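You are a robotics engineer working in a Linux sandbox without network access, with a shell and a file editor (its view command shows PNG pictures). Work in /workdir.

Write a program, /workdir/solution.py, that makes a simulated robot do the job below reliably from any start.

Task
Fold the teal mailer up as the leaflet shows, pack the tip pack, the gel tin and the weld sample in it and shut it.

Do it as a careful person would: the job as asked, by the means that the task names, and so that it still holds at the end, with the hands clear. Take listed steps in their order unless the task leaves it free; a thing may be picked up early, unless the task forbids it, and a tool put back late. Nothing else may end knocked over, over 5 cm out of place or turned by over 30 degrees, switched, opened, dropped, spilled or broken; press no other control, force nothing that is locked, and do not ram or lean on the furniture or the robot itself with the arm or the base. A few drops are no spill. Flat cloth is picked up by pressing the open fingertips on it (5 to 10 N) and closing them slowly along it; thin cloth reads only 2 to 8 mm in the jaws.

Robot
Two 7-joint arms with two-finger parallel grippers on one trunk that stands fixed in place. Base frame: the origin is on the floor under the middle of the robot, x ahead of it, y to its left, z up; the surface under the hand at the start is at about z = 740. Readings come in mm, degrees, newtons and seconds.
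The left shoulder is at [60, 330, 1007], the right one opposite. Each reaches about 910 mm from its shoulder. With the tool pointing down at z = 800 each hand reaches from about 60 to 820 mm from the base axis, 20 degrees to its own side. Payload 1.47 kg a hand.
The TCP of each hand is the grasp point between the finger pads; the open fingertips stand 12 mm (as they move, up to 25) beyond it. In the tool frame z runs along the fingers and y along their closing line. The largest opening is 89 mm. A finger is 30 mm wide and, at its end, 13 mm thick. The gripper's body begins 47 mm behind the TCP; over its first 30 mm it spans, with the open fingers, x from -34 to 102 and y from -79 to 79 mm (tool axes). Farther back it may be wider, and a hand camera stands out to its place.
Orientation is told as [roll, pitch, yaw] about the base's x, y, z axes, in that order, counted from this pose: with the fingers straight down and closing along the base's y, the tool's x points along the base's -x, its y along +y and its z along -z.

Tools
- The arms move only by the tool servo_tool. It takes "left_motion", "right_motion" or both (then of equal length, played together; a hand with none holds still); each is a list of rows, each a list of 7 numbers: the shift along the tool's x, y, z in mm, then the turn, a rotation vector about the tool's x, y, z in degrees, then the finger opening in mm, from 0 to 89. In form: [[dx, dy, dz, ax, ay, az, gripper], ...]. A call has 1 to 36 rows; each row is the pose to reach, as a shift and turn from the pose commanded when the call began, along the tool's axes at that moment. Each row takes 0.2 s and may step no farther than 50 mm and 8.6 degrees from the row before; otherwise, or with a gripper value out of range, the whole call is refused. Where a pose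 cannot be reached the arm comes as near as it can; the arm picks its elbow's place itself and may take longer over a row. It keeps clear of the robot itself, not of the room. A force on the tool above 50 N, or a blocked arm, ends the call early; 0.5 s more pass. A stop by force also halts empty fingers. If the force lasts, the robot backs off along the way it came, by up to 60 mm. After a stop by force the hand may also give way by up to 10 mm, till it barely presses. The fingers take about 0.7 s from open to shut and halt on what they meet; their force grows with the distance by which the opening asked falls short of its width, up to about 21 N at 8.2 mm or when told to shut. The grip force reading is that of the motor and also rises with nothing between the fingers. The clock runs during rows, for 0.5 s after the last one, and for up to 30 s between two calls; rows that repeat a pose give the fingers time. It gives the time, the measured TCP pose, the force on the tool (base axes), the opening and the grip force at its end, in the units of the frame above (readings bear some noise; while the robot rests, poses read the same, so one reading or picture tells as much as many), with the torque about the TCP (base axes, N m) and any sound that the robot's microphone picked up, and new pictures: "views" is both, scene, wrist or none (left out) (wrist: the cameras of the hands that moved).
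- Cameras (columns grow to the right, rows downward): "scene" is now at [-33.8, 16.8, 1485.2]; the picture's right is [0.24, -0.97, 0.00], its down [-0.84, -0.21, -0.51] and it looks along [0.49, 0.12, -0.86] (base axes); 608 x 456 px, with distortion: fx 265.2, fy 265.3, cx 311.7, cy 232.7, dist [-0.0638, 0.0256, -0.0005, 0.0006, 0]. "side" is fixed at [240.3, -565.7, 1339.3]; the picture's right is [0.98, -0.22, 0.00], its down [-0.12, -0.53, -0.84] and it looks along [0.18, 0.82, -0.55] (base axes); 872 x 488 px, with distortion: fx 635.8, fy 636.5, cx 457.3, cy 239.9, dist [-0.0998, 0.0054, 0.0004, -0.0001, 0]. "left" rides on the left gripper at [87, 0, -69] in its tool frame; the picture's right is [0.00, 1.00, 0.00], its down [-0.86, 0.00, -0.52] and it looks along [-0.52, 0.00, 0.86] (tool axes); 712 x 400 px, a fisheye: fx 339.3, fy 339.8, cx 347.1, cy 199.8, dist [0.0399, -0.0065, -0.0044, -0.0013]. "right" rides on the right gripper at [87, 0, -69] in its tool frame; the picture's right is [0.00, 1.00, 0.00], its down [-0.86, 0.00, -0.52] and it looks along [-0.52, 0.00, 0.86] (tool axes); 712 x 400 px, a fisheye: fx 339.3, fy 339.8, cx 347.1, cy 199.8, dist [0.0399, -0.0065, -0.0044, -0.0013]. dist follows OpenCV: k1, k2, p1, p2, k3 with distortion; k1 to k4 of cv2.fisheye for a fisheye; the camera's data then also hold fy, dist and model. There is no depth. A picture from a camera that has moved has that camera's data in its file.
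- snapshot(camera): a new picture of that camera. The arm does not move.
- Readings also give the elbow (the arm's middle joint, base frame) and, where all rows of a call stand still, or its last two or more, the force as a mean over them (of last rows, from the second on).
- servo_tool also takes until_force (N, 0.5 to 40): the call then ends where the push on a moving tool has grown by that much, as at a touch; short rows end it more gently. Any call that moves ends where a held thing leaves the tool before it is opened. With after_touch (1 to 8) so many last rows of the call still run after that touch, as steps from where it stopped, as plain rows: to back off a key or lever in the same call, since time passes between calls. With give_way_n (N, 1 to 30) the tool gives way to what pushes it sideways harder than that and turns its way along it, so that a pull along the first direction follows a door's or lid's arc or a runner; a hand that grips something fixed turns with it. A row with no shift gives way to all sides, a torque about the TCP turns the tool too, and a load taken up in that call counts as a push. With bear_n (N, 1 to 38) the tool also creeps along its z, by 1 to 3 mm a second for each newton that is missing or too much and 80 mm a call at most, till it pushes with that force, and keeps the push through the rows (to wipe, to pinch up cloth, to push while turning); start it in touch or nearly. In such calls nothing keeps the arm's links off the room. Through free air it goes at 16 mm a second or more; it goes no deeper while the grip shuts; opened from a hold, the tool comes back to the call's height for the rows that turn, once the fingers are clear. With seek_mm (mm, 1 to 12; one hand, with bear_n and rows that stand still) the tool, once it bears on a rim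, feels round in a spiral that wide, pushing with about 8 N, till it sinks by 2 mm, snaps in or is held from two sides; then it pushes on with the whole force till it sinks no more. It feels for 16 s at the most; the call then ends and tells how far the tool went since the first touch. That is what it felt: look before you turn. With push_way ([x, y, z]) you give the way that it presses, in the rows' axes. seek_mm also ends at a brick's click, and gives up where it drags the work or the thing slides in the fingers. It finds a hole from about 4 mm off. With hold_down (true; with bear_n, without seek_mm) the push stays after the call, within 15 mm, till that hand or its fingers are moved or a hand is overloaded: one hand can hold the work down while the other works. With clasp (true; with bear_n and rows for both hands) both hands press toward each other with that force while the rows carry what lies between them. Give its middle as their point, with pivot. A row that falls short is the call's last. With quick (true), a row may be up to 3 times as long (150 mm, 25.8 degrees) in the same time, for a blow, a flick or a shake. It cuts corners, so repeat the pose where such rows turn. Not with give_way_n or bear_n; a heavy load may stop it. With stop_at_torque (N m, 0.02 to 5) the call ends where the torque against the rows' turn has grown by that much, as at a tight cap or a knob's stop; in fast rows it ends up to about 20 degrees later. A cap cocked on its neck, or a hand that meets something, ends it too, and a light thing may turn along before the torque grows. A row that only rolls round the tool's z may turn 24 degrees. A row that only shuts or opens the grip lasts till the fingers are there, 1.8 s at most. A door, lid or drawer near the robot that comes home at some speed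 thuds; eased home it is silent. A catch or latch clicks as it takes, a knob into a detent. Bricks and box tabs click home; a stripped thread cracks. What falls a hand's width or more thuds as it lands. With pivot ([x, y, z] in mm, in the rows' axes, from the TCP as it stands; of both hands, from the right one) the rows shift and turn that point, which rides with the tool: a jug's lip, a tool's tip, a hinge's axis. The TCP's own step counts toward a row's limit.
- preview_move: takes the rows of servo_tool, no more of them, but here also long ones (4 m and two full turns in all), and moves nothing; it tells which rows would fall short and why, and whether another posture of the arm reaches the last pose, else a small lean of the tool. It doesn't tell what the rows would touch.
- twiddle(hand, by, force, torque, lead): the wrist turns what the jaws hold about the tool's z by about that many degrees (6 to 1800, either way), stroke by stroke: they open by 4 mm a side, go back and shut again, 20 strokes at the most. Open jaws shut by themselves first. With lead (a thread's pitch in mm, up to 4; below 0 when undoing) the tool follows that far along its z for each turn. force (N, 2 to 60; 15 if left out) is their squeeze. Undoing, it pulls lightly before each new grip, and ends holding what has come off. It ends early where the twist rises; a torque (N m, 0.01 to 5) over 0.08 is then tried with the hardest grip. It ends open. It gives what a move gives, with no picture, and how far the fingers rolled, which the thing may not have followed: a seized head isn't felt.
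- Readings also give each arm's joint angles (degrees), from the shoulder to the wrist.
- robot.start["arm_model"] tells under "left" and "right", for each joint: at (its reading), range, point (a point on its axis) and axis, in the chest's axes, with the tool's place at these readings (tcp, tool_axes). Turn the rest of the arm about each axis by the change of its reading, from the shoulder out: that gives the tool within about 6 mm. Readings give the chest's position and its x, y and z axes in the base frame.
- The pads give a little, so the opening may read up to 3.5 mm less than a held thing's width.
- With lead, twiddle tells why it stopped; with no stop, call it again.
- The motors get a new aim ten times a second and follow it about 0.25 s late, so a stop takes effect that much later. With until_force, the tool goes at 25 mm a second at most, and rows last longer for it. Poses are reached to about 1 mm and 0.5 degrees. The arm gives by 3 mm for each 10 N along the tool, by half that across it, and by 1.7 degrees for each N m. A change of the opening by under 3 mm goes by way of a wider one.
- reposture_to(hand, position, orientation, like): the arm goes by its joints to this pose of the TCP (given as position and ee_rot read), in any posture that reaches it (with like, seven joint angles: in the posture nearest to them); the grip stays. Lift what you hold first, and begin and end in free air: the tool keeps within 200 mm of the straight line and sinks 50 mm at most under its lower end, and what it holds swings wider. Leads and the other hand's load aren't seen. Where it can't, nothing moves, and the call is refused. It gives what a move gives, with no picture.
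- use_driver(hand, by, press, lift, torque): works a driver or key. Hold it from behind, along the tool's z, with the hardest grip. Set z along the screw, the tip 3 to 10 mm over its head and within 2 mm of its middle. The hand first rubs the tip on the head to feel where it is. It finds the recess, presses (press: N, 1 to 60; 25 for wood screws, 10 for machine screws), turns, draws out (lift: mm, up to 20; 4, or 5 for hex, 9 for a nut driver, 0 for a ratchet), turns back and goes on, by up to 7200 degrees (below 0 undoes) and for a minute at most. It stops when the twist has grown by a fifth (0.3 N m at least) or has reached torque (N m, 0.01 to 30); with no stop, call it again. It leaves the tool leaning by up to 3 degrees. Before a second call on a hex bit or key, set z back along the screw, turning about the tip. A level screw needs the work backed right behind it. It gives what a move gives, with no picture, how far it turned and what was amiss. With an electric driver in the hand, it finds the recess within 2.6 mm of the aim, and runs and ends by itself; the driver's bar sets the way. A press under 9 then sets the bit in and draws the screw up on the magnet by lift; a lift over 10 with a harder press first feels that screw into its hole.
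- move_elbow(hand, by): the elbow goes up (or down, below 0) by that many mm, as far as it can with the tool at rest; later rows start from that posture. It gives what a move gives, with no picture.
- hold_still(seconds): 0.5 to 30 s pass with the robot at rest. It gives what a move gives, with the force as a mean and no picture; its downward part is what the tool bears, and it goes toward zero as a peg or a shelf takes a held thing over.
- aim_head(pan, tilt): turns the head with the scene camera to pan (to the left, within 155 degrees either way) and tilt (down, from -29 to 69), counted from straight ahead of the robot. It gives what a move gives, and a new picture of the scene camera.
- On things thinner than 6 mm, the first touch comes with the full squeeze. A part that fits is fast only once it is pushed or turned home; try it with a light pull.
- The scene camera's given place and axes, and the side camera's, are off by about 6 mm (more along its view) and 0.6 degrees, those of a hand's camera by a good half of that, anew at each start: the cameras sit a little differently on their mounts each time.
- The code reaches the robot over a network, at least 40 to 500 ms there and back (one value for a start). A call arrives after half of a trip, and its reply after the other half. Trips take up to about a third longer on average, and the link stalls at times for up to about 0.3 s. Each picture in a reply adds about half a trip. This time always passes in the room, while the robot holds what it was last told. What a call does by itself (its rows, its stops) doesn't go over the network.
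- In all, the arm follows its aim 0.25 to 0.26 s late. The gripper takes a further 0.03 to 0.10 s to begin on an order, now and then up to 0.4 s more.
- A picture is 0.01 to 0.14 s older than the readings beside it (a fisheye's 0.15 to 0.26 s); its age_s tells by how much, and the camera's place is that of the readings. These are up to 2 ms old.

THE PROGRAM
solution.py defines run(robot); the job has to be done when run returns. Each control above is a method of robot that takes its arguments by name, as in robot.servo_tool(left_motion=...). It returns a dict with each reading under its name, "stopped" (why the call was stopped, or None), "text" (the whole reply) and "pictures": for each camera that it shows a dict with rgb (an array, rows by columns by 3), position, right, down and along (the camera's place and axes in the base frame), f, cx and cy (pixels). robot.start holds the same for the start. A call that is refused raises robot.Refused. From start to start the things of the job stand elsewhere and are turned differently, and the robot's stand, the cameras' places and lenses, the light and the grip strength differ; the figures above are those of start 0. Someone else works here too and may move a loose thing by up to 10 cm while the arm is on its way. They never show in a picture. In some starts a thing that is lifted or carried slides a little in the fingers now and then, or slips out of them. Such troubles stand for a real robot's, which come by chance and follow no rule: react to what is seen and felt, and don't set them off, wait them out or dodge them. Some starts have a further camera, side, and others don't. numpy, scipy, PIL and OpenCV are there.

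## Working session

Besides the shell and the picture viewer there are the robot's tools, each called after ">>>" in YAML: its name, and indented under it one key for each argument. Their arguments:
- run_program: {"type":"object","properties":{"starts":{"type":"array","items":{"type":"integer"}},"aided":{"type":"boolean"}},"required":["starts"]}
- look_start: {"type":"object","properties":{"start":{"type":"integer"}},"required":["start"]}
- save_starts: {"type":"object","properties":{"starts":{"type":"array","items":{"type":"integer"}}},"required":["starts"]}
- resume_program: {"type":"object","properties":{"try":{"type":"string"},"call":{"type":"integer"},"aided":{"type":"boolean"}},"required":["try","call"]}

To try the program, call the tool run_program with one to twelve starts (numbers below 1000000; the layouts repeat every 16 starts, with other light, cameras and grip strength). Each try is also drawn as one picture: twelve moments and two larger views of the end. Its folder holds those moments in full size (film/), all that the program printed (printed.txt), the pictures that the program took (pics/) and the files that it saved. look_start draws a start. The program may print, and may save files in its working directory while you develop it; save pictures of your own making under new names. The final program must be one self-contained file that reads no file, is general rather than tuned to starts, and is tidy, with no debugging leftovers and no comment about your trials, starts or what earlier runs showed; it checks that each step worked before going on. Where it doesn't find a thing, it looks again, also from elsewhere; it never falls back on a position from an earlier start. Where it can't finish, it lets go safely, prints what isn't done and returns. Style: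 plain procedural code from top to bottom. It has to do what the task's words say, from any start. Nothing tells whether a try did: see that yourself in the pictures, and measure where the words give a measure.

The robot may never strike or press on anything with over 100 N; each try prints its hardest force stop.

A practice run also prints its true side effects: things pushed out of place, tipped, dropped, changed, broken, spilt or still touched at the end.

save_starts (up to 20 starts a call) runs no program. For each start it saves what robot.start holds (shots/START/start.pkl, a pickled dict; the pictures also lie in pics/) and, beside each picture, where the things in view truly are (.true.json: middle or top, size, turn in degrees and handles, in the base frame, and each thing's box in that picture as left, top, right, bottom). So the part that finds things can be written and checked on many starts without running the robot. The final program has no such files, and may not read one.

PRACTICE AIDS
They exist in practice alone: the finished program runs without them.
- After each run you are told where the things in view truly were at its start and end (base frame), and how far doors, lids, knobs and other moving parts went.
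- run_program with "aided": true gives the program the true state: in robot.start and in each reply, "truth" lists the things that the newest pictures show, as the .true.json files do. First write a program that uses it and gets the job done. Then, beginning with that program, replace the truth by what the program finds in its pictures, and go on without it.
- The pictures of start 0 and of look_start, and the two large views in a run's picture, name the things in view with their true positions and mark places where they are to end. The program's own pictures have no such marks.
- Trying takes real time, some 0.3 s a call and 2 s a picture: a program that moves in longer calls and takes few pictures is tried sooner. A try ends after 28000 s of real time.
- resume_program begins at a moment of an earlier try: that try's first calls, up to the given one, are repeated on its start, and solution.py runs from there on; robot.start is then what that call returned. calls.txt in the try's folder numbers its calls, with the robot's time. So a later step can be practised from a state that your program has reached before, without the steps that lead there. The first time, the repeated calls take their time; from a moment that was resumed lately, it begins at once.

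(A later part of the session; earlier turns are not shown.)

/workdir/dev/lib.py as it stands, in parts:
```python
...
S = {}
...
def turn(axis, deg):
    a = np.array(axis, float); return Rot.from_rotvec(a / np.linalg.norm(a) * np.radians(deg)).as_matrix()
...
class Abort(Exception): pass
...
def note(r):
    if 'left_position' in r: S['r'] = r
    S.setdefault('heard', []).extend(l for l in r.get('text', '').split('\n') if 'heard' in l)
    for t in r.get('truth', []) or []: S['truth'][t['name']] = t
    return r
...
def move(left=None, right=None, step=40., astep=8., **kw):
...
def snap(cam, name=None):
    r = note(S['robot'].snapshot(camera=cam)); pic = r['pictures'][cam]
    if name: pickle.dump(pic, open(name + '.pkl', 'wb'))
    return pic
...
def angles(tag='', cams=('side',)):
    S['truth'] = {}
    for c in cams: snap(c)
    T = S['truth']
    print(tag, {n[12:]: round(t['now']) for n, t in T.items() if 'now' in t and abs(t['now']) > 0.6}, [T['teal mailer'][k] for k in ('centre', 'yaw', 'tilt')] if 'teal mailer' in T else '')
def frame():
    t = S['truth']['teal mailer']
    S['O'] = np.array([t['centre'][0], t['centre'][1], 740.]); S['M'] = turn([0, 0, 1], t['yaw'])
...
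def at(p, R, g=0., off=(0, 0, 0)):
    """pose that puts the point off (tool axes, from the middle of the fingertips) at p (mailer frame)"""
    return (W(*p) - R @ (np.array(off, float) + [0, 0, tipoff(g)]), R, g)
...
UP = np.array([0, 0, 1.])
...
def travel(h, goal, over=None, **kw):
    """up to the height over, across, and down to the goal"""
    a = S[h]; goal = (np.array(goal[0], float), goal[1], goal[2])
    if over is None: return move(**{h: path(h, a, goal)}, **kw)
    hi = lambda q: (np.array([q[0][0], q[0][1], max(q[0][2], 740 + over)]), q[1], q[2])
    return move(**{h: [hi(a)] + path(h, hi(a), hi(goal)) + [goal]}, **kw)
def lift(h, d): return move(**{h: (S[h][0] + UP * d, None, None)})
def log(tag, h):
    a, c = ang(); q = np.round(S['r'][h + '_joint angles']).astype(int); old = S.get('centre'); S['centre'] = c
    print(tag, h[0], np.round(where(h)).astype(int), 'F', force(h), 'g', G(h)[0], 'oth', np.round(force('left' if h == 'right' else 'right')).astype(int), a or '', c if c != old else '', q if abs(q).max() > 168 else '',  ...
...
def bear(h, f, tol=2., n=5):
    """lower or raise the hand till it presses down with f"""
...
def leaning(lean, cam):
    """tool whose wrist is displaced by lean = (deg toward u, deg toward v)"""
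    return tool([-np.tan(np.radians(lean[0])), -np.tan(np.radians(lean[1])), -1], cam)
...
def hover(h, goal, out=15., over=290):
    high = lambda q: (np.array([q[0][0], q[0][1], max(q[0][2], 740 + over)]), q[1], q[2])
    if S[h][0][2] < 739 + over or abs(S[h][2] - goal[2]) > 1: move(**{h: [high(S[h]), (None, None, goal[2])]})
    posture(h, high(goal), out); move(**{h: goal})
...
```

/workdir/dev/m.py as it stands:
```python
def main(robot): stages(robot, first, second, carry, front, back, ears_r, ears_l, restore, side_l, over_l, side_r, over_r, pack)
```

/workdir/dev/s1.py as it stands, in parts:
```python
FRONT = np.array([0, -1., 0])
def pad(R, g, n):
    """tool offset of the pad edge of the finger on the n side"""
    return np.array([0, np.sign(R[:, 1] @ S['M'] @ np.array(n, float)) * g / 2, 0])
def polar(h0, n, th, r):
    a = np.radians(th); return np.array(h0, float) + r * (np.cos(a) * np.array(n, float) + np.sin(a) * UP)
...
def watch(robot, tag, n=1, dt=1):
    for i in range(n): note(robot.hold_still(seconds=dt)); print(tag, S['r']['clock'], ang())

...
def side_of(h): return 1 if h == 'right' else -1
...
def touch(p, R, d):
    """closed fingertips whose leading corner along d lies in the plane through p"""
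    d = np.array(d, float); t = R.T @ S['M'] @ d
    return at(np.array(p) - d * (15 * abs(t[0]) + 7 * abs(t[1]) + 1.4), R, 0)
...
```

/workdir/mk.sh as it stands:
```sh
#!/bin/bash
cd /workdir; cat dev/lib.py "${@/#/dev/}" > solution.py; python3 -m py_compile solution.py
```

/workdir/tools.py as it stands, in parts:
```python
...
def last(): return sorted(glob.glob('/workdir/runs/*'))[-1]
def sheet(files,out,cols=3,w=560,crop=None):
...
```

View /workdir/tmp/a.png

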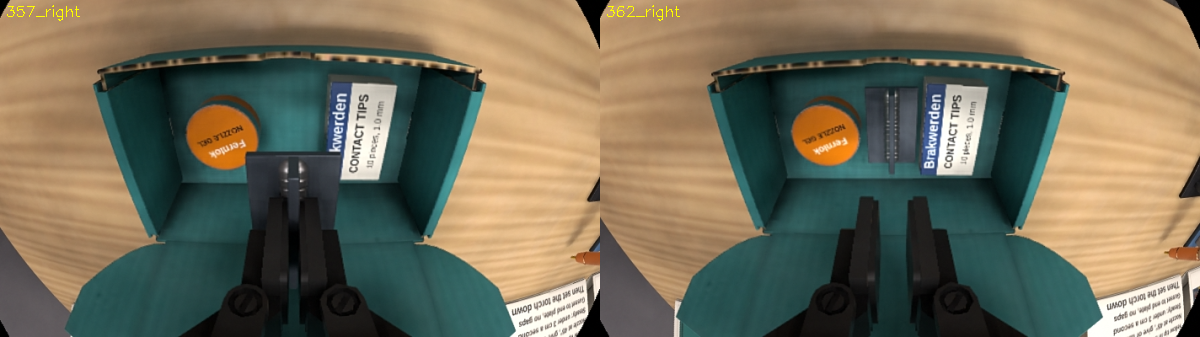

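```bash
cd /workdir && cat >> dev/s2.py <<'EOF'
def hold_wall(h, lean=-12):
    s = side_of(h); R = leaning((8 * 0, lean), FRONT); P = lambda z, g: at((89.7 * s, -28, z), R, g)
    travel(h, at((200 * s, -40, 130), R, 30)); move(**{h: [P(90, 30)]}); move(**{h: [P(36, 30)]}, step=15); move(**{h: [P(36, 15), P(36, 0), P(36, 0), P(36, 0)]}); bear(h, 5); log('hold', h)
def leave_wall(h):
    s = side_of(h); move(**{h: [(None, None, 15), (None, None, 30), (None, None, 30), (S[h][0] + UP * 45, None, 30), (S[h][0] + S['M'] @ [110 * s, -20, 90], None, 30)]})
def wing(h):
    s = side_of(h); R = leaning((45 * s, 0), (s, 0, 0)); v0 = 58.5; z = 108; g = 58
    P = lambda u, v, g: at((s * u, v, z), R, g, pad(R, g, FRONT) + [-15, 0, 0])
    hover(h, P(175, 80, g), 10, over=200); move(**{h: P(124, 78, g)}); log('behind', h)
    def arc(th):
        a = np.radians(th); r = np.interp(th, [0, 60, 100, 130], [42, 42, 40, 40]); t = np.interp(th, [0, 45, 89, 91], [13, 7, 7, 0])
        return P(82 + r * np.cos(a) + 1.4 * np.sin(a), v0 - r * np.sin(a) + 1.4 * np.cos(a) + t, g)
    for a in (0, 30, 60, 90):
        move(**{h: [arc(th) for th in np.arange(a + 10, a + 31, 10.)]}); log('wing', h)
    move(**{h: [P(54, 28, 45), P(52, 36, 28), P(52, 44, 16)] + [P(52, 46, 14)] * 2}); log('pinched', h)
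    note(S['robot'].hold_still(seconds=3)); snap(h); log('held', h)
    move(**{h: [P(52, 36, 30), P(56, 24, 50), P(70, 14, 62), P(95, 14, 62), P(170, 14, 62)]}, step=20); log('free', h); angles('wing', (h,)); frame()
def wing_r(robot):
    move(right=at((250, -10, 130), leaning((0, 0), FRONT), 58)); hold_wall('left'); wing('right'); leave_wall('left')
def wing_l(robot):
    hover('right', at((220, -40, 150), leaning((0, -12), FRONT), 30), 25, over=200); hold_wall('right'); wing('left'); leave_wall('right')
EOF
sed -i 's/pack)/pack, wing_r, wing_l)/' dev/m.py
./mk.sh s1.py s2.py m.py && ./rs 46 pack
```

```text
try 046_start0 call (0.0, 310)
```

>>> resume_program:
  try: "046_start0"
  call: 310
  aided: true

```text
start 0: the program ran to its end; ended at 701 s after 44 calls; force stops 0; side effects: none; picture: runs/047_start0/film.png
truly, at the start (base frame, mm): teal mailer middle [403.0, 233.0, 741.0], turned -86.0 degrees; tip pack middle [325.0, -50.0, 748.0], turned 165.0 degrees; teal mailer inside top [407.0, 234.0, 743.0], turned -86.0 degrees; gel tin middle [529.0, 3.0, 749.0], turned -124.0 degrees; weld sample middle [588.0, -79.0, 749.0], turned 147.0 degrees; teal mailer right inner wall middle [416.0, 48.0, 741.0], turned to -0.0 degrees (shut 90.0, open 0.0); teal mailer right wall top middle [414.0, 79.0, 741.0], turned to -0.0 degrees (shut 90.0, open 0.0); teal mailer right outer wall middle [412.0, 111.0, 741.0], turned to -0.0 degrees (shut 90.0, open 0.0); teal mailer right back ear middle [490.0, 127.0, 741.0], turned to 0.0 degrees (shut 90.0, open 0.0); teal mailer back wall middle [483.0, 239.0, 741.0], turned to -0.0 degrees (shut 90.0, open 0.0); teal mailer left back ear middle [474.0, 351.0, 741.0], turned to 0.0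 degrees (shut 90.0, open 0.0); teal mailer left outer wall middle [394.0, 356.0, 741.0], turned to -0.0 degrees (shut 90.0, open 0.0); teal mailer right front ear middle [332.0, 116.0, 741.0], turned to -0.0 degrees (shut 90.0, open 0.0); teal mailer lid middle [562.0, 245.0, 741.0], turned to -0.0 degrees (shut 90.0, open 0.0); teal mailer left wall top middle [392.0, 388.0, 741.0], turned to -0.0 degrees (shut 90.0, open 0.0); teal mailer front wall middle [323.0, 228.0, 741.0], turned to 0.0 degrees (shut 90.0, open 0.0)
truly, at the end (base frame, mm): teal mailer middle [364.0, 246.0, 741.0], turned -89.0 degrees; tip pack middle [364.0, 290.0, 751.0], turned 180.0 degrees; teal mailer inside top [368.0, 246.0, 743.0], turned -89.0 degrees; gel tin middle [367.0, 203.0, 752.0], turned -67.0 degrees; weld sample middle [367.0, 248.0, 752.0], turned -179.0 degrees; teal mailer left lid wing middle [396.0, 326.0, 850.0], turned to 95.4 degrees (shut 90.0, open 0.0); teal mailer left wall top middle [363.0, 336.0, 800.0], turned to 77.1 degrees (shut 90.0, open 0.0); teal mailer left back ear middle [393.0, 336.0, 769.0], turned to 89.5 degrees (shut 90.0, open 0.0); teal mailer left outer wall middle [363.0, 339.0, 771.0], turned to 89.6 degrees (shut 90.0, open 0.0); teal mailer left inner wall middle [363.0, 332.0, 773.0], turned to 102.0 degrees (shut 90.0, open 0.0); teal mailer left front ear middle [331.0, 335.0, 772.0], turned to 89.4 degrees (shut 90.0, open 0.0); teal mailer right wall top middle [366.0, 155.0, 800.0], turned to 78.8 degrees (shut 90.0, open 0.0); teal mailer right lid wing middle [398.0, 166.0, 850.0], turned to 94.2 degrees (shut 90.0, open 0.0); teal mailer right front ear middle [333.0, 155.0, 772.0], turned to 89.4 degrees (shut 90.0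, open 0.0); teal mailer right outer wall middle [366.0, 152.0, 771.0], turned to 89.6 degrees (shut 90.0, open 0.0); teal mailer right inner wall middle [366.0, 159.0, 773.0], turned to 100.4 degrees (shut 90.0, open 0.0)
truly, parts that move: teal mailer right inner wall turns from 90 (shut) to 0 (open) degrees: -0 at the start, -0 to 100.7 on the way, 100.4 at the end; teal mailer right wall top turns from 90 (shut) to 0 (open) degrees: -0 at the start, -0 to 80 on the way, 78.8 at the end; teal mailer right outer wall turns from 90 (shut) to 0 (open) degrees: -0 at the start, -0 to 90 on the way, 89.6 at the end; teal mailer right back ear turns from 90 (shut) to 0 (open) degrees: 0 at the start, 0 to 89.5 on the way, 89.5 at the end; teal mailer back wall turns from 90 (shut) to 0 (open) degrees: -0 at the start, -0 to 89.1 on the way, 89.1 at the end; teal mailer left back ear turns from 90 (shut) to 0 (open) degrees: 0 at the start, 0 to 89.6 on the way, 89.5 at the end; teal mailer left outer wall turns from 90 (shut) to 0 (open) degrees: -0 at the start, -0 to 90.1 on the way, 89.6 at the end; teal mailer right front ear turns from 90 (shut) to 0 (open) degrees: -0 at the start, -0 to 89.5 on the way, 89.4 at the end
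```

```bash
cd /workdir && ./lg 1 | tail -32
```

```text
== /workdir/runs/047_start0
hold l [-89 -29 39] F [ 0.2 -2.8 4. ] g 9.4 oth [0 0 0] {L inner:102} [364, 245, 741], -89, 0] [-20 -30 32 177 38 22 156] 
posture R 0.0 [-12 12 47 122 54 36 80]
behind r [136 110 98] F [ 0.4 -0.4 0. ] g 58.0 oth [0 1 0] [364, 245, 742], -89, 0] 
wing r [130 78 98] F [ 1.8 1.7 -0.4] g 58.0 oth [-1 -2 0] {R lid wing:12} [363, 245, 741], -90, 0] 
wing r [115 61 97] F [3.2 1.3 0.1] g 58.3 oth [-3 -2 0] {R lid wing:36} [363, 246, 742], -90, 0] 
wing r [95 53 97] F [2.2 0.9 0.6] g 57.9 oth [-3 -2 1] {R lid wing:87} 
wing r [73 52 98] F [ 0.8 -0.4 0.9] g 58.1 oth [-3 -1 0] {R lid wing:129} [365, 246, 741], -89, 0] 
pinched r [62 53 98] F [-0. -1.5 0.2] g 14.2 oth [-1 1 0] {R lid wing:162, lid:-1} [365, 246, 742], -89, 0] 
held r [62 53 98] F [ 0.2 -1. -0.4] g 14.2 oth [ 0 1 -1] [365, 245, 741], -89, 0] 
free r [180 46 98] F [ 0.3 0.5 -0.8] g 62.2 oth [-1 1 0] {R lid wing:94, bk:88} [364, 245, 742], -89, 0] 
wing {L fr ear:89, L top:78, L inner:103, L outer:90, fr:83, R lid wing:94, R top:80, bk:88, R bk ear:89} [364, 245, 742], -89, 0]
== checkpoint wing_r 657.9
posture R 0.0 [-46 26 110 130 -41 61 -95]
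hold r [ 89 -28 36] F [ 1.3 -0.7 3.6] g 9.7 oth [ 0 0 -1] {R inner:101} [364, 246, 741], -89, 0] 
posture L 0.0 [-68 14 36 114 30 82 48]
behind l [-137 106 96] F [ 0.6 -0.4 -0.3] g 57.9 oth [ 0 -1 3] [365, 246, 741], -89, 0] 
wing l [-130 76 96] F [-1.7 1.9 -0.3] g 57.2 oth [0 0 3] {L lid wing:13} [363, 246, 742], -89, 0] 
wing l [-116 58 97] F [-2.2 0.9 -0.5] g 57.6 oth [ 0 -1 4] {L lid wing:44} 
wing l [-94 50 98] F [-1.8 1.3 -1.3] g 57.6 oth [ 0 -1 4] {L lid wing:90} 
wing l [-73 51 97] F [-1.4 -0.3 0.7] g 57.9 oth [0 0 4] {L lid wing:128, lid:2} [364, 246, 741], -89, 0] 
pinched l [-62 52 97] F [ 0.8 -1.2 -0.1] g 12.3 oth [1 0 4] {L lid wing:164, lid:-2} [365, 246, 741], -90, 0] 
held l [-62 52 97] F [ 0.9 -0.5 0.6] g 12.3 oth [0 0 4] 
free l [-180 43 97] F [0.3 0.2 0.2] g 61.7 oth [1 0 6] {L lid wing:95, bk:89, lid:0} [365, 246, 741], -89, 0] 
wing {R fr ear:89, R top:80, R inner:101, R outer:90, R lid wing:94, fr:83, L lid wing:95, L top:77, bk:89, L outer:90} [365, 246, 741], -89, 0]
== checkpoint wing_l 701.2
```

```bash
cd /workdir && cat >> dev/s2.py <<'EOF'
LH = np.array([0, 53.5, 59.3])
def ridge(phi): return polar(LH, FRONT, phi, 99.6)
def on_tuck(u, phi, th, d, out=0.): return polar(polar(ridge(phi), FRONT, phi - th, d), FRONT, phi - th + 90, out) + [u, 0, 0]
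def crease(robot):
    h = 'right'; u = 30; R1 = leaning((25, 0), (1, 0, 0))
    def P(th, d, g, phi=89):
        X = turn(S['M'][:, 0], 90 - phi + th); return at(on_tuck(u, phi, th, d), X @ R1, g)
    hover(h, P(0, 85, 40), 10); snap(h); log('above', h); move(right=P(0, 24, 40), step=15); move(right=[P(0, 24, 15)] + [P(0, 24, 0)] * 3); log('grasp', h)
    for a in (0, 20, 40):
        move(right=[P(th, 24, 0) for th in np.arange(a + 5, a + 21, 5.)]); log('bent', h)
    note(robot.hold_still(seconds=3))
    move(right=[P(th, 24, 0) for th in (50, 40, 35)] + [P(35, 24, 15), P(35, 24, 30), P(35, 24, 30), P(35, 85, 30)]); log('free', h); angles('creased', (h,)); frame()
def stop_behind(h='left'):
    R = leaning((-35, 25), (-1, 0, 0)); P = lambda v, z: touch((-25, v, z), R, FRONT)
    hover(h, at((-140, 110, 120), R, 0), 10, over=200); move(left=[P(80, 25)]); move(left=P(53.5, 25), step=8); log('stop', h)
def tuck(robot):
    stop_behind(); h = 'right'; u = 20; g = 89; R = leaning((12, -10), (1, 0, 0)); A = pad(R, g, FRONT)
    P = lambda phi, th, out=1.4, d=36: at(on_tuck(u, phi, th, d, out), R, g, A)
    travel(h, at(on_tuck(u, 89, 35, 36) + [0, 8, 50], R, g, A)); move(right=P(89, 35, 8), step=15); log('over', h)
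    for way in (((89, 40), (89, 50), (88, 60)), ((86, 70), (83, 80), (80, 90)), ((75, 98), (70, 104), (62, 108)), ((55, 109), (48, 110), (40, 110)), ((34, 110), (28, 110), (23, 110))):
        move(right=[P(*x) for x in way]); log('tuck', h)
    snap(h); snap('side')
    c = on_tuck(u, 23, 110, 36, 1.4)
    move(right=[at(c + [0, -12, 0], R, g, A)], step=4); log('eased', h); move(right=at(c + [0, -25, 50], R, g, A), step=10); log('off', h); angles('tucked', (h, 'side'))
def shut(robot):
    h = 'right'; R = leaning((12, 0), (1, 0, 0)); P = lambda z: at((20, -30, z), R, 0)
    move(right=[(S[h][0] + UP * 30, None, 0), P(150), P(115)])
    for z in (95, 85, 75, 68, 64):
        move(right=P(z), step=6); log('press', h)
    bear(h, 8); log('pressed', h); note(robot.hold_still(seconds=3)); move(right=P(120), step=10); log('off', h)
    watch(robot, 'w', 2, 10); angles('shut', (h, 'side'))
EOF
sed -i 's/wing_l)/wing_l, crease, tuck, shut)/' dev/m.py
./mk.sh s1.py s2.py m.py && ./rs 47 wing_l
```

```text
try 047_start0 call (0.0, 354)
```

>>> resume_program:
  try: "047_start0"
  call: 354
  aided: true

```text
start 0: the program ran to its end; ended at 797 s after 47 calls; force stops 0; side effects: sample box flap is still touched; picture: runs/048_start0/film.png
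truly, at the start (base frame, mm): teal mailer middle [403.0, 233.0, 741.0], turned -86.0 degrees; tip pack middle [325.0, -50.0, 748.0], turned 165.0 degrees; teal mailer inside top [407.0, 234.0, 743.0], turned -86.0 degrees; gel tin middle [529.0, 3.0, 749.0], turned -124.0 degrees; weld sample middle [588.0, -79.0, 749.0], turned 147.0 degrees; teal mailer right inner wall middle [416.0, 48.0, 741.0], turned to -0.0 degrees (shut 90.0, open 0.0); teal mailer right wall top middle [414.0, 79.0, 741.0], turned to -0.0 degrees (shut 90.0, open 0.0); teal mailer right outer wall middle [412.0, 111.0, 741.0], turned to -0.0 degrees (shut 90.0, open 0.0); teal mailer right back ear middle [490.0, 127.0, 741.0], turned to 0.0 degrees (shut 90.0, open 0.0); teal mailer back wall middle [483.0, 239.0, 741.0], turned to -0.0 degrees (shut 90.0, open 0.0); teal mailer left back ear middle [474.0, 351.0, 741.0], turned to 0.0 degrees (shut 90.0, open 0.0); teal mailer left outer wall middle [394.0, 356.0, 741.0], turned to -0.0 degrees (shut 90.0, open 0.0); teal mailer right front ear middle [332.0, 116.0, 741.0], turned to -0.0 degrees (shut 90.0, open 0.0); teal mailer lid middle [562.0, 245.0, 741.0], turned to -0.0 degrees (shut 90.0, open 0.0); teal mailer left wall top middle [392.0, 388.0, 741.0], turned to -0.0 degrees (shut 90.0, open 0.0); teal mailer front wall middle [323.0, 228.0, 741.0], turned to 0.0 degrees (shut 90.0, open 0.0)
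truly, at the end (base frame, mm): teal mailer middle [379.0, 243.0, 741.0], turned -87.0 degrees; tip pack middle [371.0, 287.0, 751.0], turned -177.0 degrees; teal mailer inside top [383.0, 244.0, 743.0], turned -87.0 degrees; gel tin middle [377.0, 201.0, 752.0], turned -65.0 degrees; weld sample middle [375.0, 245.0, 752.0], turned -177.0 degrees; teal mailer tuck flap middle [322.0, 240.0, 861.0], turned to 19.1 degrees (shut 90.0, open 0.0); teal mailer back wall middle [430.0, 246.0, 771.0], turned to 91.3 degrees (shut 90.0, open 0.0); teal mailer lid middle [388.0, 244.0, 827.0], turned to 55.1 degrees (shut 90.0, open 0.0); teal mailer right lid wing middle [380.0, 163.0, 810.0], turned to 94.4 degrees (shut 90.0, open 0.0); teal mailer left inner wall middle [374.0, 330.0, 773.0], turned to 102.6 degrees (shut 90.0, open 0.0); teal mailer left lid wing middle [371.0, 323.0, 810.0], turned to 95.1 degrees (shut 90.0, open 0.0); teal mailer left wall top middle [374.0, 333.0, 800.0], turned to 76.5 degrees (shut 90.0, open 0.0); teal mailer left outer wall middle [374.0, 337.0, 771.0], turned to 89.7 degrees (shut 90.0, open 0.0); teal mailer right wall top middle [384.0, 153.0, 800.0], turned to 78.2 degrees (shut 90.0, open 0.0); teal mailer front wall middle [324.0, 240.0, 770.0], turned to 82.9 degrees (shut 90.0, open 0.0); teal mailer left front ear middle [341.0, 332.0, 772.0], turned to 89.4 degrees (shut 90.0, open 0.0)
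truly, parts that move: teal mailer right inner wall turns from 90 (shut) to 0 (open) degrees: -0 at the start, -0 to 101.1 on the way, 101 at the end; teal mailer right wall top turns from 90 (shut) to 0 (open) degrees: -0 at the start, -0 to 80 on the way, 78.2 at the end; teal mailer right outer wall turns from 90 (shut) to 0 (open) degrees: -0 at the start, -0 to 90 on the way, 89.6 at the end; teal mailer right back ear turns from 90 (shut) to 0 (open) degrees: 0 at the start, 0 to 0 on the way, 0 at the end; teal mailer back wall turns from 90 (shut) to 0 (open) degrees: -0 at the start, -0 to 91.3 on the way, 91.3 at the end; teal mailer left back ear turns from 90 (shut) to 0 (open) degrees: 0 at the start, 0 to 89.5 on the way, 89.5 at the end; teal mailer left outer wall turns from 90 (shut) to 0 (open) degrees: -0 at the start, -0 to 90 on the way, 89.7 at the end; teal mailer right front ear turns from 90 (shut) to 0 (open) degrees: -0 at the start, -0 to 89.5 on the way, 89.4 at the end
```

```bash
cd /workdir && ./lg 1 | tail -32
```

```text
posture R 0.0 [ 27 20 30 92 5 50 140]
above r [ 30 51 244] F [0.7 0.5 0.1] g 40.0 oth [0 1 0] {L top:77, R top:78} [364, 246, 741], -89, 0] 
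grasp r [ 30 51 182] F [-0.3 0.1 -0.3] g 2.5 oth [ 1 0 -1] {tuck flap:-1, lid:3} [366, 245, 741], -89, 0] 
bent r [ 31 42 181] F [-0. -0.7 0.3] g 3.3 oth [-1 0 0] {tuck flap:15, lid:7} [371, 245, 742], -89, 0] 
bent r [ 30 36 176] F [ 1.1 -0.2 -0.4] g 3.3 oth [-1 1 -1] {tuck flap:29, lid:12} [382, 245, 742], -89, 0] [111 24 -56 123 -32 0 176] 
bent r [ 30 30 170] F [0.6 0.4 0.3] g 3.3 oth [0 0 1] {tuck flap:48} [386, 245, 742], -89, 1] [133 57 -77 130 -10 -15 176] 
free r [ 32 3 227] F [-0.1 -0.8 -0.3] g 30.0 oth [0 0 0] {tuck flap:25, lid:2, bk:91} [385, 245, 741], -89, 0] 
creased {tuck flap:25, L lid wing:95, L top:76, L outer:90, L inner:103, L fr ear:89, R lid wing:94, lid:2, R top:78, bk:91, R fr ear:89} [385, 245, 741], -89, 0]
== checkpoint crease 729.2
posture L 0.0 [-40 24 23 95 16 94 78]
stop l [-24 67 26] F [0.4 1.4 1.7] g 0.0 oth [0 0 0] [380, 244, 741], -87, 0] 
over r [ 20 81 200] F [-0.1 0.1 -0.5] g 88.8 oth [0 0 1] [379, 243, 741], -87, 0] 
tuck r [ 20 63 184] F [0.4 0.9 2.3] g 88.8 oth [ 0 -1 0] {tuck flap:27, lid:12} 
tuck r [ 20 43 162] F [-0.2 -0.5 3.4] g 89.6 oth [0 0 1] {tuck flap:28, lid:26} 
tuck r [ 20 25 132] F [-0.8 -0.8 2.4] g 89.3 oth [ 0 -1 0] {lid:47, tuck flap:25} 
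tuck r [20 7 98] F [-0.3 1.8 0.7] g 89.3 oth [0 0 0] {lid:72} 
tuck r [19 1 73] F [ 1.7 -1.4 4.4] g 90.2 oth [ 0 0 -1] {lid:86, tuck flap:19} 
eased r [ 20 -10 71] F [0.5 1.3 2.2] g 89.0 oth [0 1 0] 
off r [ 19 -22 120] F [0. 1.5 1.1] g 89.0 oth [1 0 0] {tuck flap:21, lid:62} 
tucked {bk:91, tuck flap:21, lid:62, R lid wing:94, L inner:103, L lid wing:95, L top:76, L outer:90, R top:78, fr:83, R inner:101} [379, 243, 741], -87, 0]
== checkpoint tuck 757.1
press r [ 20 -29 95] F [ 0.7 -0.5 1.4] g 0.1 oth [1 0 0] {lid:68} 
press r [ 19 -30 85] F [-0.1 0.3 1.4] g 0.1 oth [1 0 0] {lid:74} 
press r [ 20 -30 75] F [-1.4 0.6 1.9] g 0.1 oth [-1 0 1] {lid:81} 
press r [ 20 -31 68] F [-0.9 -0.7 1.3] g 0.1 oth [1 0 1] {lid:86} 
press r [ 20 -31 67] F [ 1.2 -2. 5.7] g 0.1 oth [0 0 0] 
pressed r [ 20 -31 66] F [ 1.8 -2.6 8. ] g 0.1 oth [-1 0 0] {tuck flap:18} 
off r [ 20 -31 119] F [ 0.1 0.2 -0.1] g 0.1 oth [0 0 0] {lid:55} 
w 784.1 ({}, [379, 243, 741], -87, 0])
w 794.9 ({}, [379, 243, 741], -87, 0])
shut {tuck flap:19, bk:91, lid:55, R lid wing:94, L inner:103, L lid wing:95, L top:76, L outer:90, R top:78, fr:83, L fr ear:89} [379, 243, 741], -87, 0]
== checkpoint shut 797.3
```

```bash
cd /workdir && python3 - <<'EOF'
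s=open('dev/s2.py').read()
a=s.index('def crease'); b=s.index('def stop_behind')
s=s[:a]+'''def crease(robot):
    stop_behind()
    h = 'right'; u = 42; R1 = leaning((45, 0), (-1, 0, 0)); d = 29
    def P(th, back, g, phi=89):
        X = turn(S['M'][:, 0], 90 - phi + th); p, R, g = at(on_tuck(u, phi, th, d), X @ R1, g); return p - R[:, 2] * back, R, g
    hover(h, P(0, 80, 40), 25); snap(h); log('above', h); move(right=P(0, 0, 40), step=15); move(right=[P(0, 0, 15)] + [P(0, 0, 0)] * 3); log('grasp', h)
    for a in (0, 30, 60):
        move(right=[P(th, 0, 0) for th in np.arange(a + 5, a + 31, 5.)]); log('bent', h)
    note(robot.hold_still(seconds=3))
    move(right=[P(th, 0, 0) for th in (80, 70, 60, 52)] + [P(52, 0, 15), P(52, 0, 30), P(52, 0, 30), P(52, 80, 30)]); log('free', h); angles('creased', (h,)); frame()
'''+s[b:]
s=s.replace("""    stop_behind(); h = 'right'; u = 20; g = 89; R = leaning((12, -10), (1, 0, 0))""","""    h = 'right'; u = 20; g = 89; R = leaning((15, -10), (-1, 0, 0))""")
s=s.replace("""    travel(h, at(on_tuck(u, 89, 35, 36) + [0, 8, 50], R, g, A)); move(right=P(89, 35, 8), step=15); log('over', h)
    for way in (((89, 40), (89, 50), (88, 60)), ""","""    lift(h, 50); travel(h, at(on_tuck(u, 89, 50, 36) + [0, 8, 60], R, g, A)); move(right=P(89, 50, 10), step=15); log('over', h)
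    for way in (((89, 55), (88, 62)), """)
s=s.replace("R = leaning((12, 0), (1, 0, 0)); P = lambda z: at((20, -30, z)","R = leaning((15, 0), (-1, 0, 0)); P = lambda z: at((20, -30, z)")
s=s.replace("move(left=P(53.5, 25), step=8)","move(left=P(57, 25), step=8)")
open('dev/s2.py','w').write(s)
EOF
./mk.sh s1.py s2.py m.py && ./rs 47 wing_l
```

```text
try 047_start0 call (0.0, 354)
```

>>> resume_program:
  try: "047_start0"
  call: 354
  aided: true

```text
start 0: the program ran to its end; ended at 799 s after 51 calls; force stops 0; side effects: sample box lid is still touched; sample box flap is still touched; picture: runs/049_start0/film.png
truly, at the start (base frame, mm): teal mailer middle [403.0, 233.0, 741.0], turned -86.0 degrees; tip pack middle [325.0, -50.0, 748.0], turned 165.0 degrees; teal mailer inside top [407.0, 234.0, 743.0], turned -86.0 degrees; gel tin middle [529.0, 3.0, 749.0], turned -124.0 degrees; weld sample middle [588.0, -79.0, 749.0], turned 147.0 degrees; teal mailer right inner wall middle [416.0, 48.0, 741.0], turned to -0.0 degrees (shut 90.0, open 0.0); teal mailer right wall top middle [414.0, 79.0, 741.0], turned to -0.0 degrees (shut 90.0, open 0.0); teal mailer right outer wall middle [412.0, 111.0, 741.0], turned to -0.0 degrees (shut 90.0, open 0.0); teal mailer right back ear middle [490.0, 127.0, 741.0], turned to 0.0 degrees (shut 90.0, open 0.0); teal mailer back wall middle [483.0, 239.0, 741.0], turned to -0.0 degrees (shut 90.0, open 0.0); teal mailer left back ear middle [474.0, 351.0, 741.0], turned to 0.0 degrees (shut 90.0, open 0.0); teal mailer left outer wall middle [394.0, 356.0, 741.0], turned to -0.0 degrees (shut 90.0, open 0.0); teal mailer right front ear middle [332.0, 116.0, 741.0], turned to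 -0.0 degrees (shut 90.0, open 0.0); teal mailer lid middle [562.0, 245.0, 741.0], turned to -0.0 degrees (shut 90.0, open 0.0); teal mailer left wall top middle [392.0, 388.0, 741.0], turned to -0.0 degrees (shut 90.0, open 0.0); teal mailer front wall middle [323.0, 228.0, 741.0], turned to 0.0 degrees (shut 90.0, open 0.0)
truly, at the end (base frame, mm): teal mailer middle [243.0, 231.0, 780.0], turned -86.0 degrees; tip pack middle [258.0, 274.0, 775.0], turned -176.0 degrees; teal mailer inside top [247.0, 231.0, 778.0], turned -86.0 degrees; gel tin middle [272.0, 195.0, 767.0], turned -72.0 degrees; weld sample middle [265.0, 236.0, 772.0], turned -176.0 degrees; teal mailer tuck flap middle [330.0, 237.0, 892.0], turned to 1.3 degrees (shut 90.0, open 0.0); teal mailer lid middle [329.0, 237.0, 817.0], turned to 61.7 degrees (shut 90.0, open 0.0); teal mailer right lid wing middle [314.0, 157.0, 818.0], turned to 99.1 degrees (shut 90.0, open 0.0); teal mailer right wall top middle [296.0, 143.0, 819.0], turned to 59.7 degrees (shut 90.0, open 0.0); teal mailer front wall middle [228.0, 230.0, 842.0], turned to 78.1 degrees (shut 90.0, open 0.0); teal mailer right inner wall middle [277.0, 158.0, 804.0], turned to 93.5 degrees (shut 90.0, open 0.0); teal mailer left lid wing middle [303.0, 315.0, 818.0], turned to 98.0 degrees (shut 90.0, open 0.0); teal mailer right front ear middle [251.0, 141.0, 828.0], turned to 89.0 degrees (shut 90.0, open 0.0); teal mailer right outer wall middle [272.0, 139.0, 799.0], turned to 88.5 degrees (shut 90.0, open 0.0); teal mailer back wall middle [302.0, 235.0, 754.0], turned to 76.8 degrees (shut 90.0, open 0.0); teal mailer right back ear middle [297.0, 144.0, 773.0], turned to 89.0 degrees (shut 90.0, open 0.0)
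truly, parts that move: teal mailer right inner wall turns from 90 (shut) to 0 (open) degrees: -0 at the start, -0 to 108.9 on the way, 93.5 at the end; teal mailer right wall top turns from 90 (shut) to 0 (open) degrees: -0 at the start, -0 to 78.4 on the way, 59.7 at the end; teal mailer right outer wall turns from 90 (shut) to 0 (open) degrees: -0 at the start, -0 to 89.8 on the way, 88.5 at the end; teal mailer right back ear turns from 90 (shut) to 0 (open) degrees: 0 at the start, 0 to 89 on the way, 89 at the end; teal mailer back wall turns from 90 (shut) to 0 (open) degrees: -0 at the start, -0 to 91.3 on the way, 76.8 at the end; teal mailer left back ear turns from 90 (shut) to 0 (open) degrees: 0 at the start, 0 to 90.1 on the way, 89.1 at the end; teal mailer left outer wall turns from 90 (shut) to 0 (open) degrees: -0 at the start, -0 to 89.7 on the way, 89.6 at the end; teal mailer right front ear turns from 90 (shut) to 0 (open) degrees: -0 at the start, -0 to 89.7 on the way, 89 at the end
```

```bash
cd /workdir && ./lg 1 | tail -36
```

```text
== /workdir/runs/049_start0
posture L 0.0 [-44 21 25 100 16 93 77]
stop l [-25 70 24] F [ 0.4 -0.9 -0.1] g 0.0 oth [0 0 0] {lid:2, L top:77, R top:78} [359, 244, 741], -87, 0] 
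posture R 0.0 [-39 24 92 122 14 26 -58]
above r [ 97 50 245] F [ 0.1 -0.5 0.2] g 40.0 oth [0 0 0] 
grasp r [ 42 50 189] F [-1. -2.4 0.6] g 3.3 oth [0 2 1] {tuck flap:2, lid:-1} [357, 245, 742], -88, 0] 
bent r [ 41 37 185] F [ 2.6 -3.7 2.5] g 3.5 oth [-1 2 -1] {tuck flap:31} [358, 245, 742], -87, 0] 
bent r [ 43 25 174] F [ 1.6 -2.3 1.7] g 3.2 oth [-2 3 -2] {tuck flap:60, lid:1} [360, 244, 742], -87, 0] 
bent r [ 43 22 159] F [ 2. -2.6 -0.6] g 3.2 oth [-2 2 -2] {tuck flap:91} [361, 244, 742], -86, 0] 
free r [100 -16 210] F [ 0.3 0.1 -0.1] g 30.0 oth [0 1 0] {tuck flap:51} [359, 244, 741], -86, 0] 
creased {bk:88, lid:1, L lid wing:95, L inner:102, L top:77, L outer:90, L fr ear:89, R lid wing:94, tuck flap:51, fr:83, R inner:101} [359, 244, 741], -86, 0]
== checkpoint crease 736.4
over r [ 20 73 196] F [1.2 0.1 0.5] g 88.8 oth [ 0 0 -1] {tuck flap:53, lid:4} 
tuck r [ 20 63 183] F [ 1.1 -0.1 1.9] g 88.8 oth [ 1 0 -1] {tuck flap:68, lid:7} 
tuck r [ 20 44 162] F [-0.1 -1.2 5. ] g 89.3 oth [1 0 1] {tuck flap:90, bk:90, lid:13} 
tuck r [ 19 24 132] F [ 0.5 -0.5 3.8] g 89.3 oth [-1 0 1] {tuck flap:115, lid:15} 
tuck r [ 19 9 103] F [ 0.2 -0.9 7.1] g 88.8 oth [0 0 0] {lid:9, tuck flap:90} 
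tuck r [17 9 91] F [ 8.9 -8.1 29.9] g 89.3 oth [-1 9 0] {tuck flap:80, lid:42, bk:82} [360, 245, 750], -85, 10] 
eased r [17 0 91] F [ 1.7 0.7 27.9] g 89.3 oth [0 0 0] {tuck flap:79, lid:37} [359, 245, 744], -85, 3] 
off r [ 20 -23 119] F [-0.2 -1.1 0.2] g 88.8 oth [-1 0 0] {tuck flap:58, bk:87, lid:24} [348, 241, 741], -84, 0] 
tucked {tuck flap:58, bk:87, lid:24, R lid wing:94, L bk ear:89, R top:78, L lid wing:95, fr:83, L inner:103, L top:76, L outer:90} [348, 241, 741], -84, 0]
== checkpoint tuck 756.6
press r [ 19 -26 103] F [-2.8 2.3 6.2] g 14.0 oth [0 0 1] {tuck flap:-46, lid:92, bk:85} [319, 238, 775], -88, 41] 
press r [ 19 -25 99] F [ 2.9 0.5 18. ] g 14.0 oth [ 0 -1 -1] {lid:97, bk:82} [320, 238, 775], -88, 41] 
press r [ 18 -24 97] F [ 8.7 -3. 31.3] g 14.0 oth [-1 0 -1] {tuck flap:-47, lid:99, R inner:102} [320, 238, 776], -88, 43] 
press r [ 18 -23 96] F [11.1 -5.8 39.7] g 14.0 oth [ 0 0 -1] {R top:76, R inner:104} [321, 239, 776], -88, 43] 
press r [ 17 -23 95] F [13.2 -7.9 44.2] g 14.0 oth [0 0 0] {lid:101, bk:80, R top:74, R inner:105} 
pressed r [ 17 -26 91] F [-3.1 1.8 9.4] g 14.9 oth [-1 0 0] {tuck flap:-51, fr:78, lid:106, R inner:99, bk:77, R top:61, R lid wing:111, R outer:89, L lid wing:110} [320, 240, 775], -87, 41] 
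off r [ 20 -29 120] F [-0.6 -0.3 1.1] g 3.4 oth [0 0 0] {tuck flap:1, lid:62, R lid wing:99, R inner:94, L lid wing:98, L top:60} [243, 231, 780], -86, 50] 
w 786.0 ({}, [243, 231, 780], -86, 50])
w 796.9 ({}, [243, 231, 780], -86, 50])
shut {tuck flap:1, lid:62, R lid wing:99, R top:60, fr:78, R inner:94, L lid wing:98, R fr ear:89, R outer:88, bk:77, L top:60, R bk ear:89} [243, 231, 780], -86, 50]
== checkpoint shut 799.2
```

```bash
cd /workdir && python3 - <<'EOF'
s=open('dev/s2.py').read()
a=s.index('    for way in (((89, 55)'); b=s.index('def shut')
s=s[:a]+'''    for way in (((89, 55), (88, 62)), ((86, 70), (83, 80), (80, 90)), ((77, 95), (75, 98)), ((72, 101), (70, 104)), ((66, 106), (62, 108))):
        move(right=[P(*x) for x in way]); log('tuck', h); snap(h)
    snap('side'); raise Abort()
'''+s[b:]
open('dev/s2.py','w').write(s)
EOF
./mk.sh s1.py s2.py m.py && ./rs 49 crease
```

```text
try 049_start0 call (0.0, 372)
```

>>> resume_program:
  try: "049_start0"
  call: 372
  aided: true

```text
start 0: the program ran to its end; ended at 753 s after 16 calls; force stops 0; side effects: sample box flap is still touched; picture: runs/050_start0/film.png
truly, at the start (base frame, mm): teal mailer middle [403.0, 233.0, 741.0], turned -86.0 degrees; tip pack middle [325.0, -50.0, 748.0], turned 165.0 degrees; teal mailer inside top [407.0, 234.0, 743.0], turned -86.0 degrees; gel tin middle [529.0, 3.0, 749.0], turned -124.0 degrees; weld sample middle [588.0, -79.0, 749.0], turned 147.0 degrees; teal mailer right inner wall middle [416.0, 48.0, 741.0], turned to -0.0 degrees (shut 90.0, open 0.0); teal mailer right wall top middle [414.0, 79.0, 741.0], turned to -0.0 degrees (shut 90.0, open 0.0); teal mailer right outer wall middle [412.0, 111.0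, 741.0], turned to -0.0 degrees (shut 90.0, open 0.0); teal mailer right back ear middle [490.0, 127.0, 741.0], turned to 0.0 degrees (shut 90.0, open 0.0); teal mailer back wall middle [483.0, 239.0, 741.0], turned to -0.0 degrees (shut 90.0, open 0.0); teal mailer left back ear middle [474.0, 351.0, 741.0], turned to 0.0 degrees (shut 90.0, open 0.0); teal mailer left outer wall middle [394.0, 356.0, 741.0], turned to -0.0 degrees (shut 90.0, open 0.0); teal mailer right front ear middle [332.0, 116.0, 741.0], turned to -0.0 degrees (shut 90.0, open 0.0); teal mailer lid middle [562.0, 245.0, 741.0], turned to -0.0 degrees (shut 90.0, open 0.0); teal mailer left wall top middle [392.0, 388.0, 741.0], turned to -0.0 degrees (shut 90.0, open 0.0); teal mailer front wall middle [323.0, 228.0, 741.0], turned to 0.0 degrees (shut 90.0, open 0.0)
truly, at the end (base frame, mm): teal mailer middle [359.0, 244.0, 741.0], turned -86.0 degrees; tip pack middle [356.0, 287.0, 751.0], turned -176.0 degrees; teal mailer inside top [363.0, 244.0, 743.0], turned -86.0 degrees; gel tin middle [364.0, 201.0, 752.0], turned -64.0 degrees; weld sample middle [362.0, 246.0, 752.0], turned -176.0 degrees; teal mailer tuck flap middle [379.0, 245.0, 907.0], turned to 69.0 degrees (shut 90.0, open 0.0); teal mailer lid middle [406.0, 247.0, 849.0], turned to 2.3 degrees (shut 90.0, open 0.0); teal mailer back wall middle [410.0, 248.0, 771.0], turned to 91.3 degrees (shut 90.0, open 0.0); teal mailer right lid wing middle [391.0, 166.0, 848.0], turned to 94.4 degrees (shut 90.0, open 0.0); teal mailer left lid wing middle [379.0, 326.0, 848.0], turned to 95.2 degrees (shut 90.0, open 0.0); teal mailer left inner wall middle [353.0, 330.0, 773.0], turned to 102.7 degrees (shut 90.0, open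 0.0); teal mailer left wall top middle [353.0, 334.0, 800.0], turned to 76.4 degrees (shut 90.0, open 0.0); teal mailer left outer wall middle [353.0, 337.0, 771.0], turned to 89.7 degrees (shut 90.0, open 0.0); teal mailer right wall top middle [366.0, 154.0, 800.0], turned to 78.1 degrees (shut 90.0, open 0.0); teal mailer right inner wall middle [366.0, 158.0, 773.0], turned to 101.0 degrees (shut 90.0, open 0.0); teal mailer left front ear middle [320.0, 331.0, 772.0], turned to 89.4 degrees (shut 90.0, open 0.0)
truly, parts that move: teal mailer right inner wall turns from 90 (shut) to 0 (open) degrees: -0 at the start, -0 to 101 on the way, 101 at the end; teal mailer right wall top turns from 90 (shut) to 0 (open) degrees: -0 at the start, -0 to 78.4 on the way, 78.1 at the end; teal mailer right outer wall turns from 90 (shut) to 0 (open) degrees: -0 at the start, -0 to 89.6 on the way, 89.6 at the end; teal mailer right back ear turns from 90 (shut) to 0 (open) degrees: 0 at the start, 0 to 0 on the way, 0 at the end; teal mailer back wall turns from 90 (shut) to 0 (open) degrees: -0 at the start, -0 to 91.3 on the way, 91.3 at the end; teal mailer left back ear turns from 90 (shut) to 0 (open) degrees: 0 at the start, 0 to 89.4 on the way, 89.4 at the end; teal mailer left outer wall turns from 90 (shut) to 0 (open) degrees: -0 at the start, -0 to 89.7 on the way, 89.7 at the end; teal mailer right front ear turns from 90 (shut) to 0 (open) degrees: -0 at the start, -0 to 89.4 on the way, 89.4 at the end
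```

```bash
cd /workdir && ./lg 1 | tail -12; python3 -c "
import tools,glob
f=sorted(glob.glob(tools.last()+'/pics/*.png'))
tools.sheet(f[1:7],'tmp/a.png',3,560,crop=(300,100,700,330))
"
```

```text
== /workdir/runs/050_start0
over r [ 21 74 197] F [0.5 0.7 0.1] g 88.7 oth [0 0 1] {tuck flap:52, lid:3} 
tuck r [ 20 62 183] F [ 0.2 -0.1 1.6] g 88.7 oth [-1 -1 -1] {tuck flap:69, lid:7} 
tuck r [ 20 43 162] F [ 0.1 -0.7 3.7] g 89.8 oth [-1 -1 0] {tuck flap:90, lid:14} 
tuck r [ 19 37 153] F [ 0.4 -0.1 3.7] g 89.8 oth [0 0 0] {tuck flap:98} 
tuck r [ 19 32 145] F [-0.8 -1.1 4.7] g 88.9 oth [1 0 0] {tuck flap:106, bk:91, lid:16} 
tuck r [ 19 25 131] F [ 1.1 -0.5 3.1] g 90.0 oth [0 0 0] {tuck flap:117, lid:13} 
ABORT
 L tip [-22.7 77.3 24.6] F [-0.2 -0.2 0. ] q [-36 25 28 124 20 62 76] sw11 
 R tip [ 18.9 25.3 131.2] F [ 1.1 -0.5 3.1] q [-78 -38 129 99 44 44 -63] sw-29 
abort {tuck flap:69, lid:2, bk:91, R lid wing:94, L lid wing:95, L inner:103, L top:76, L outer:90, R top:78, R inner:101, L fr ear:89} [359, 244, 741], -86, 0]
```

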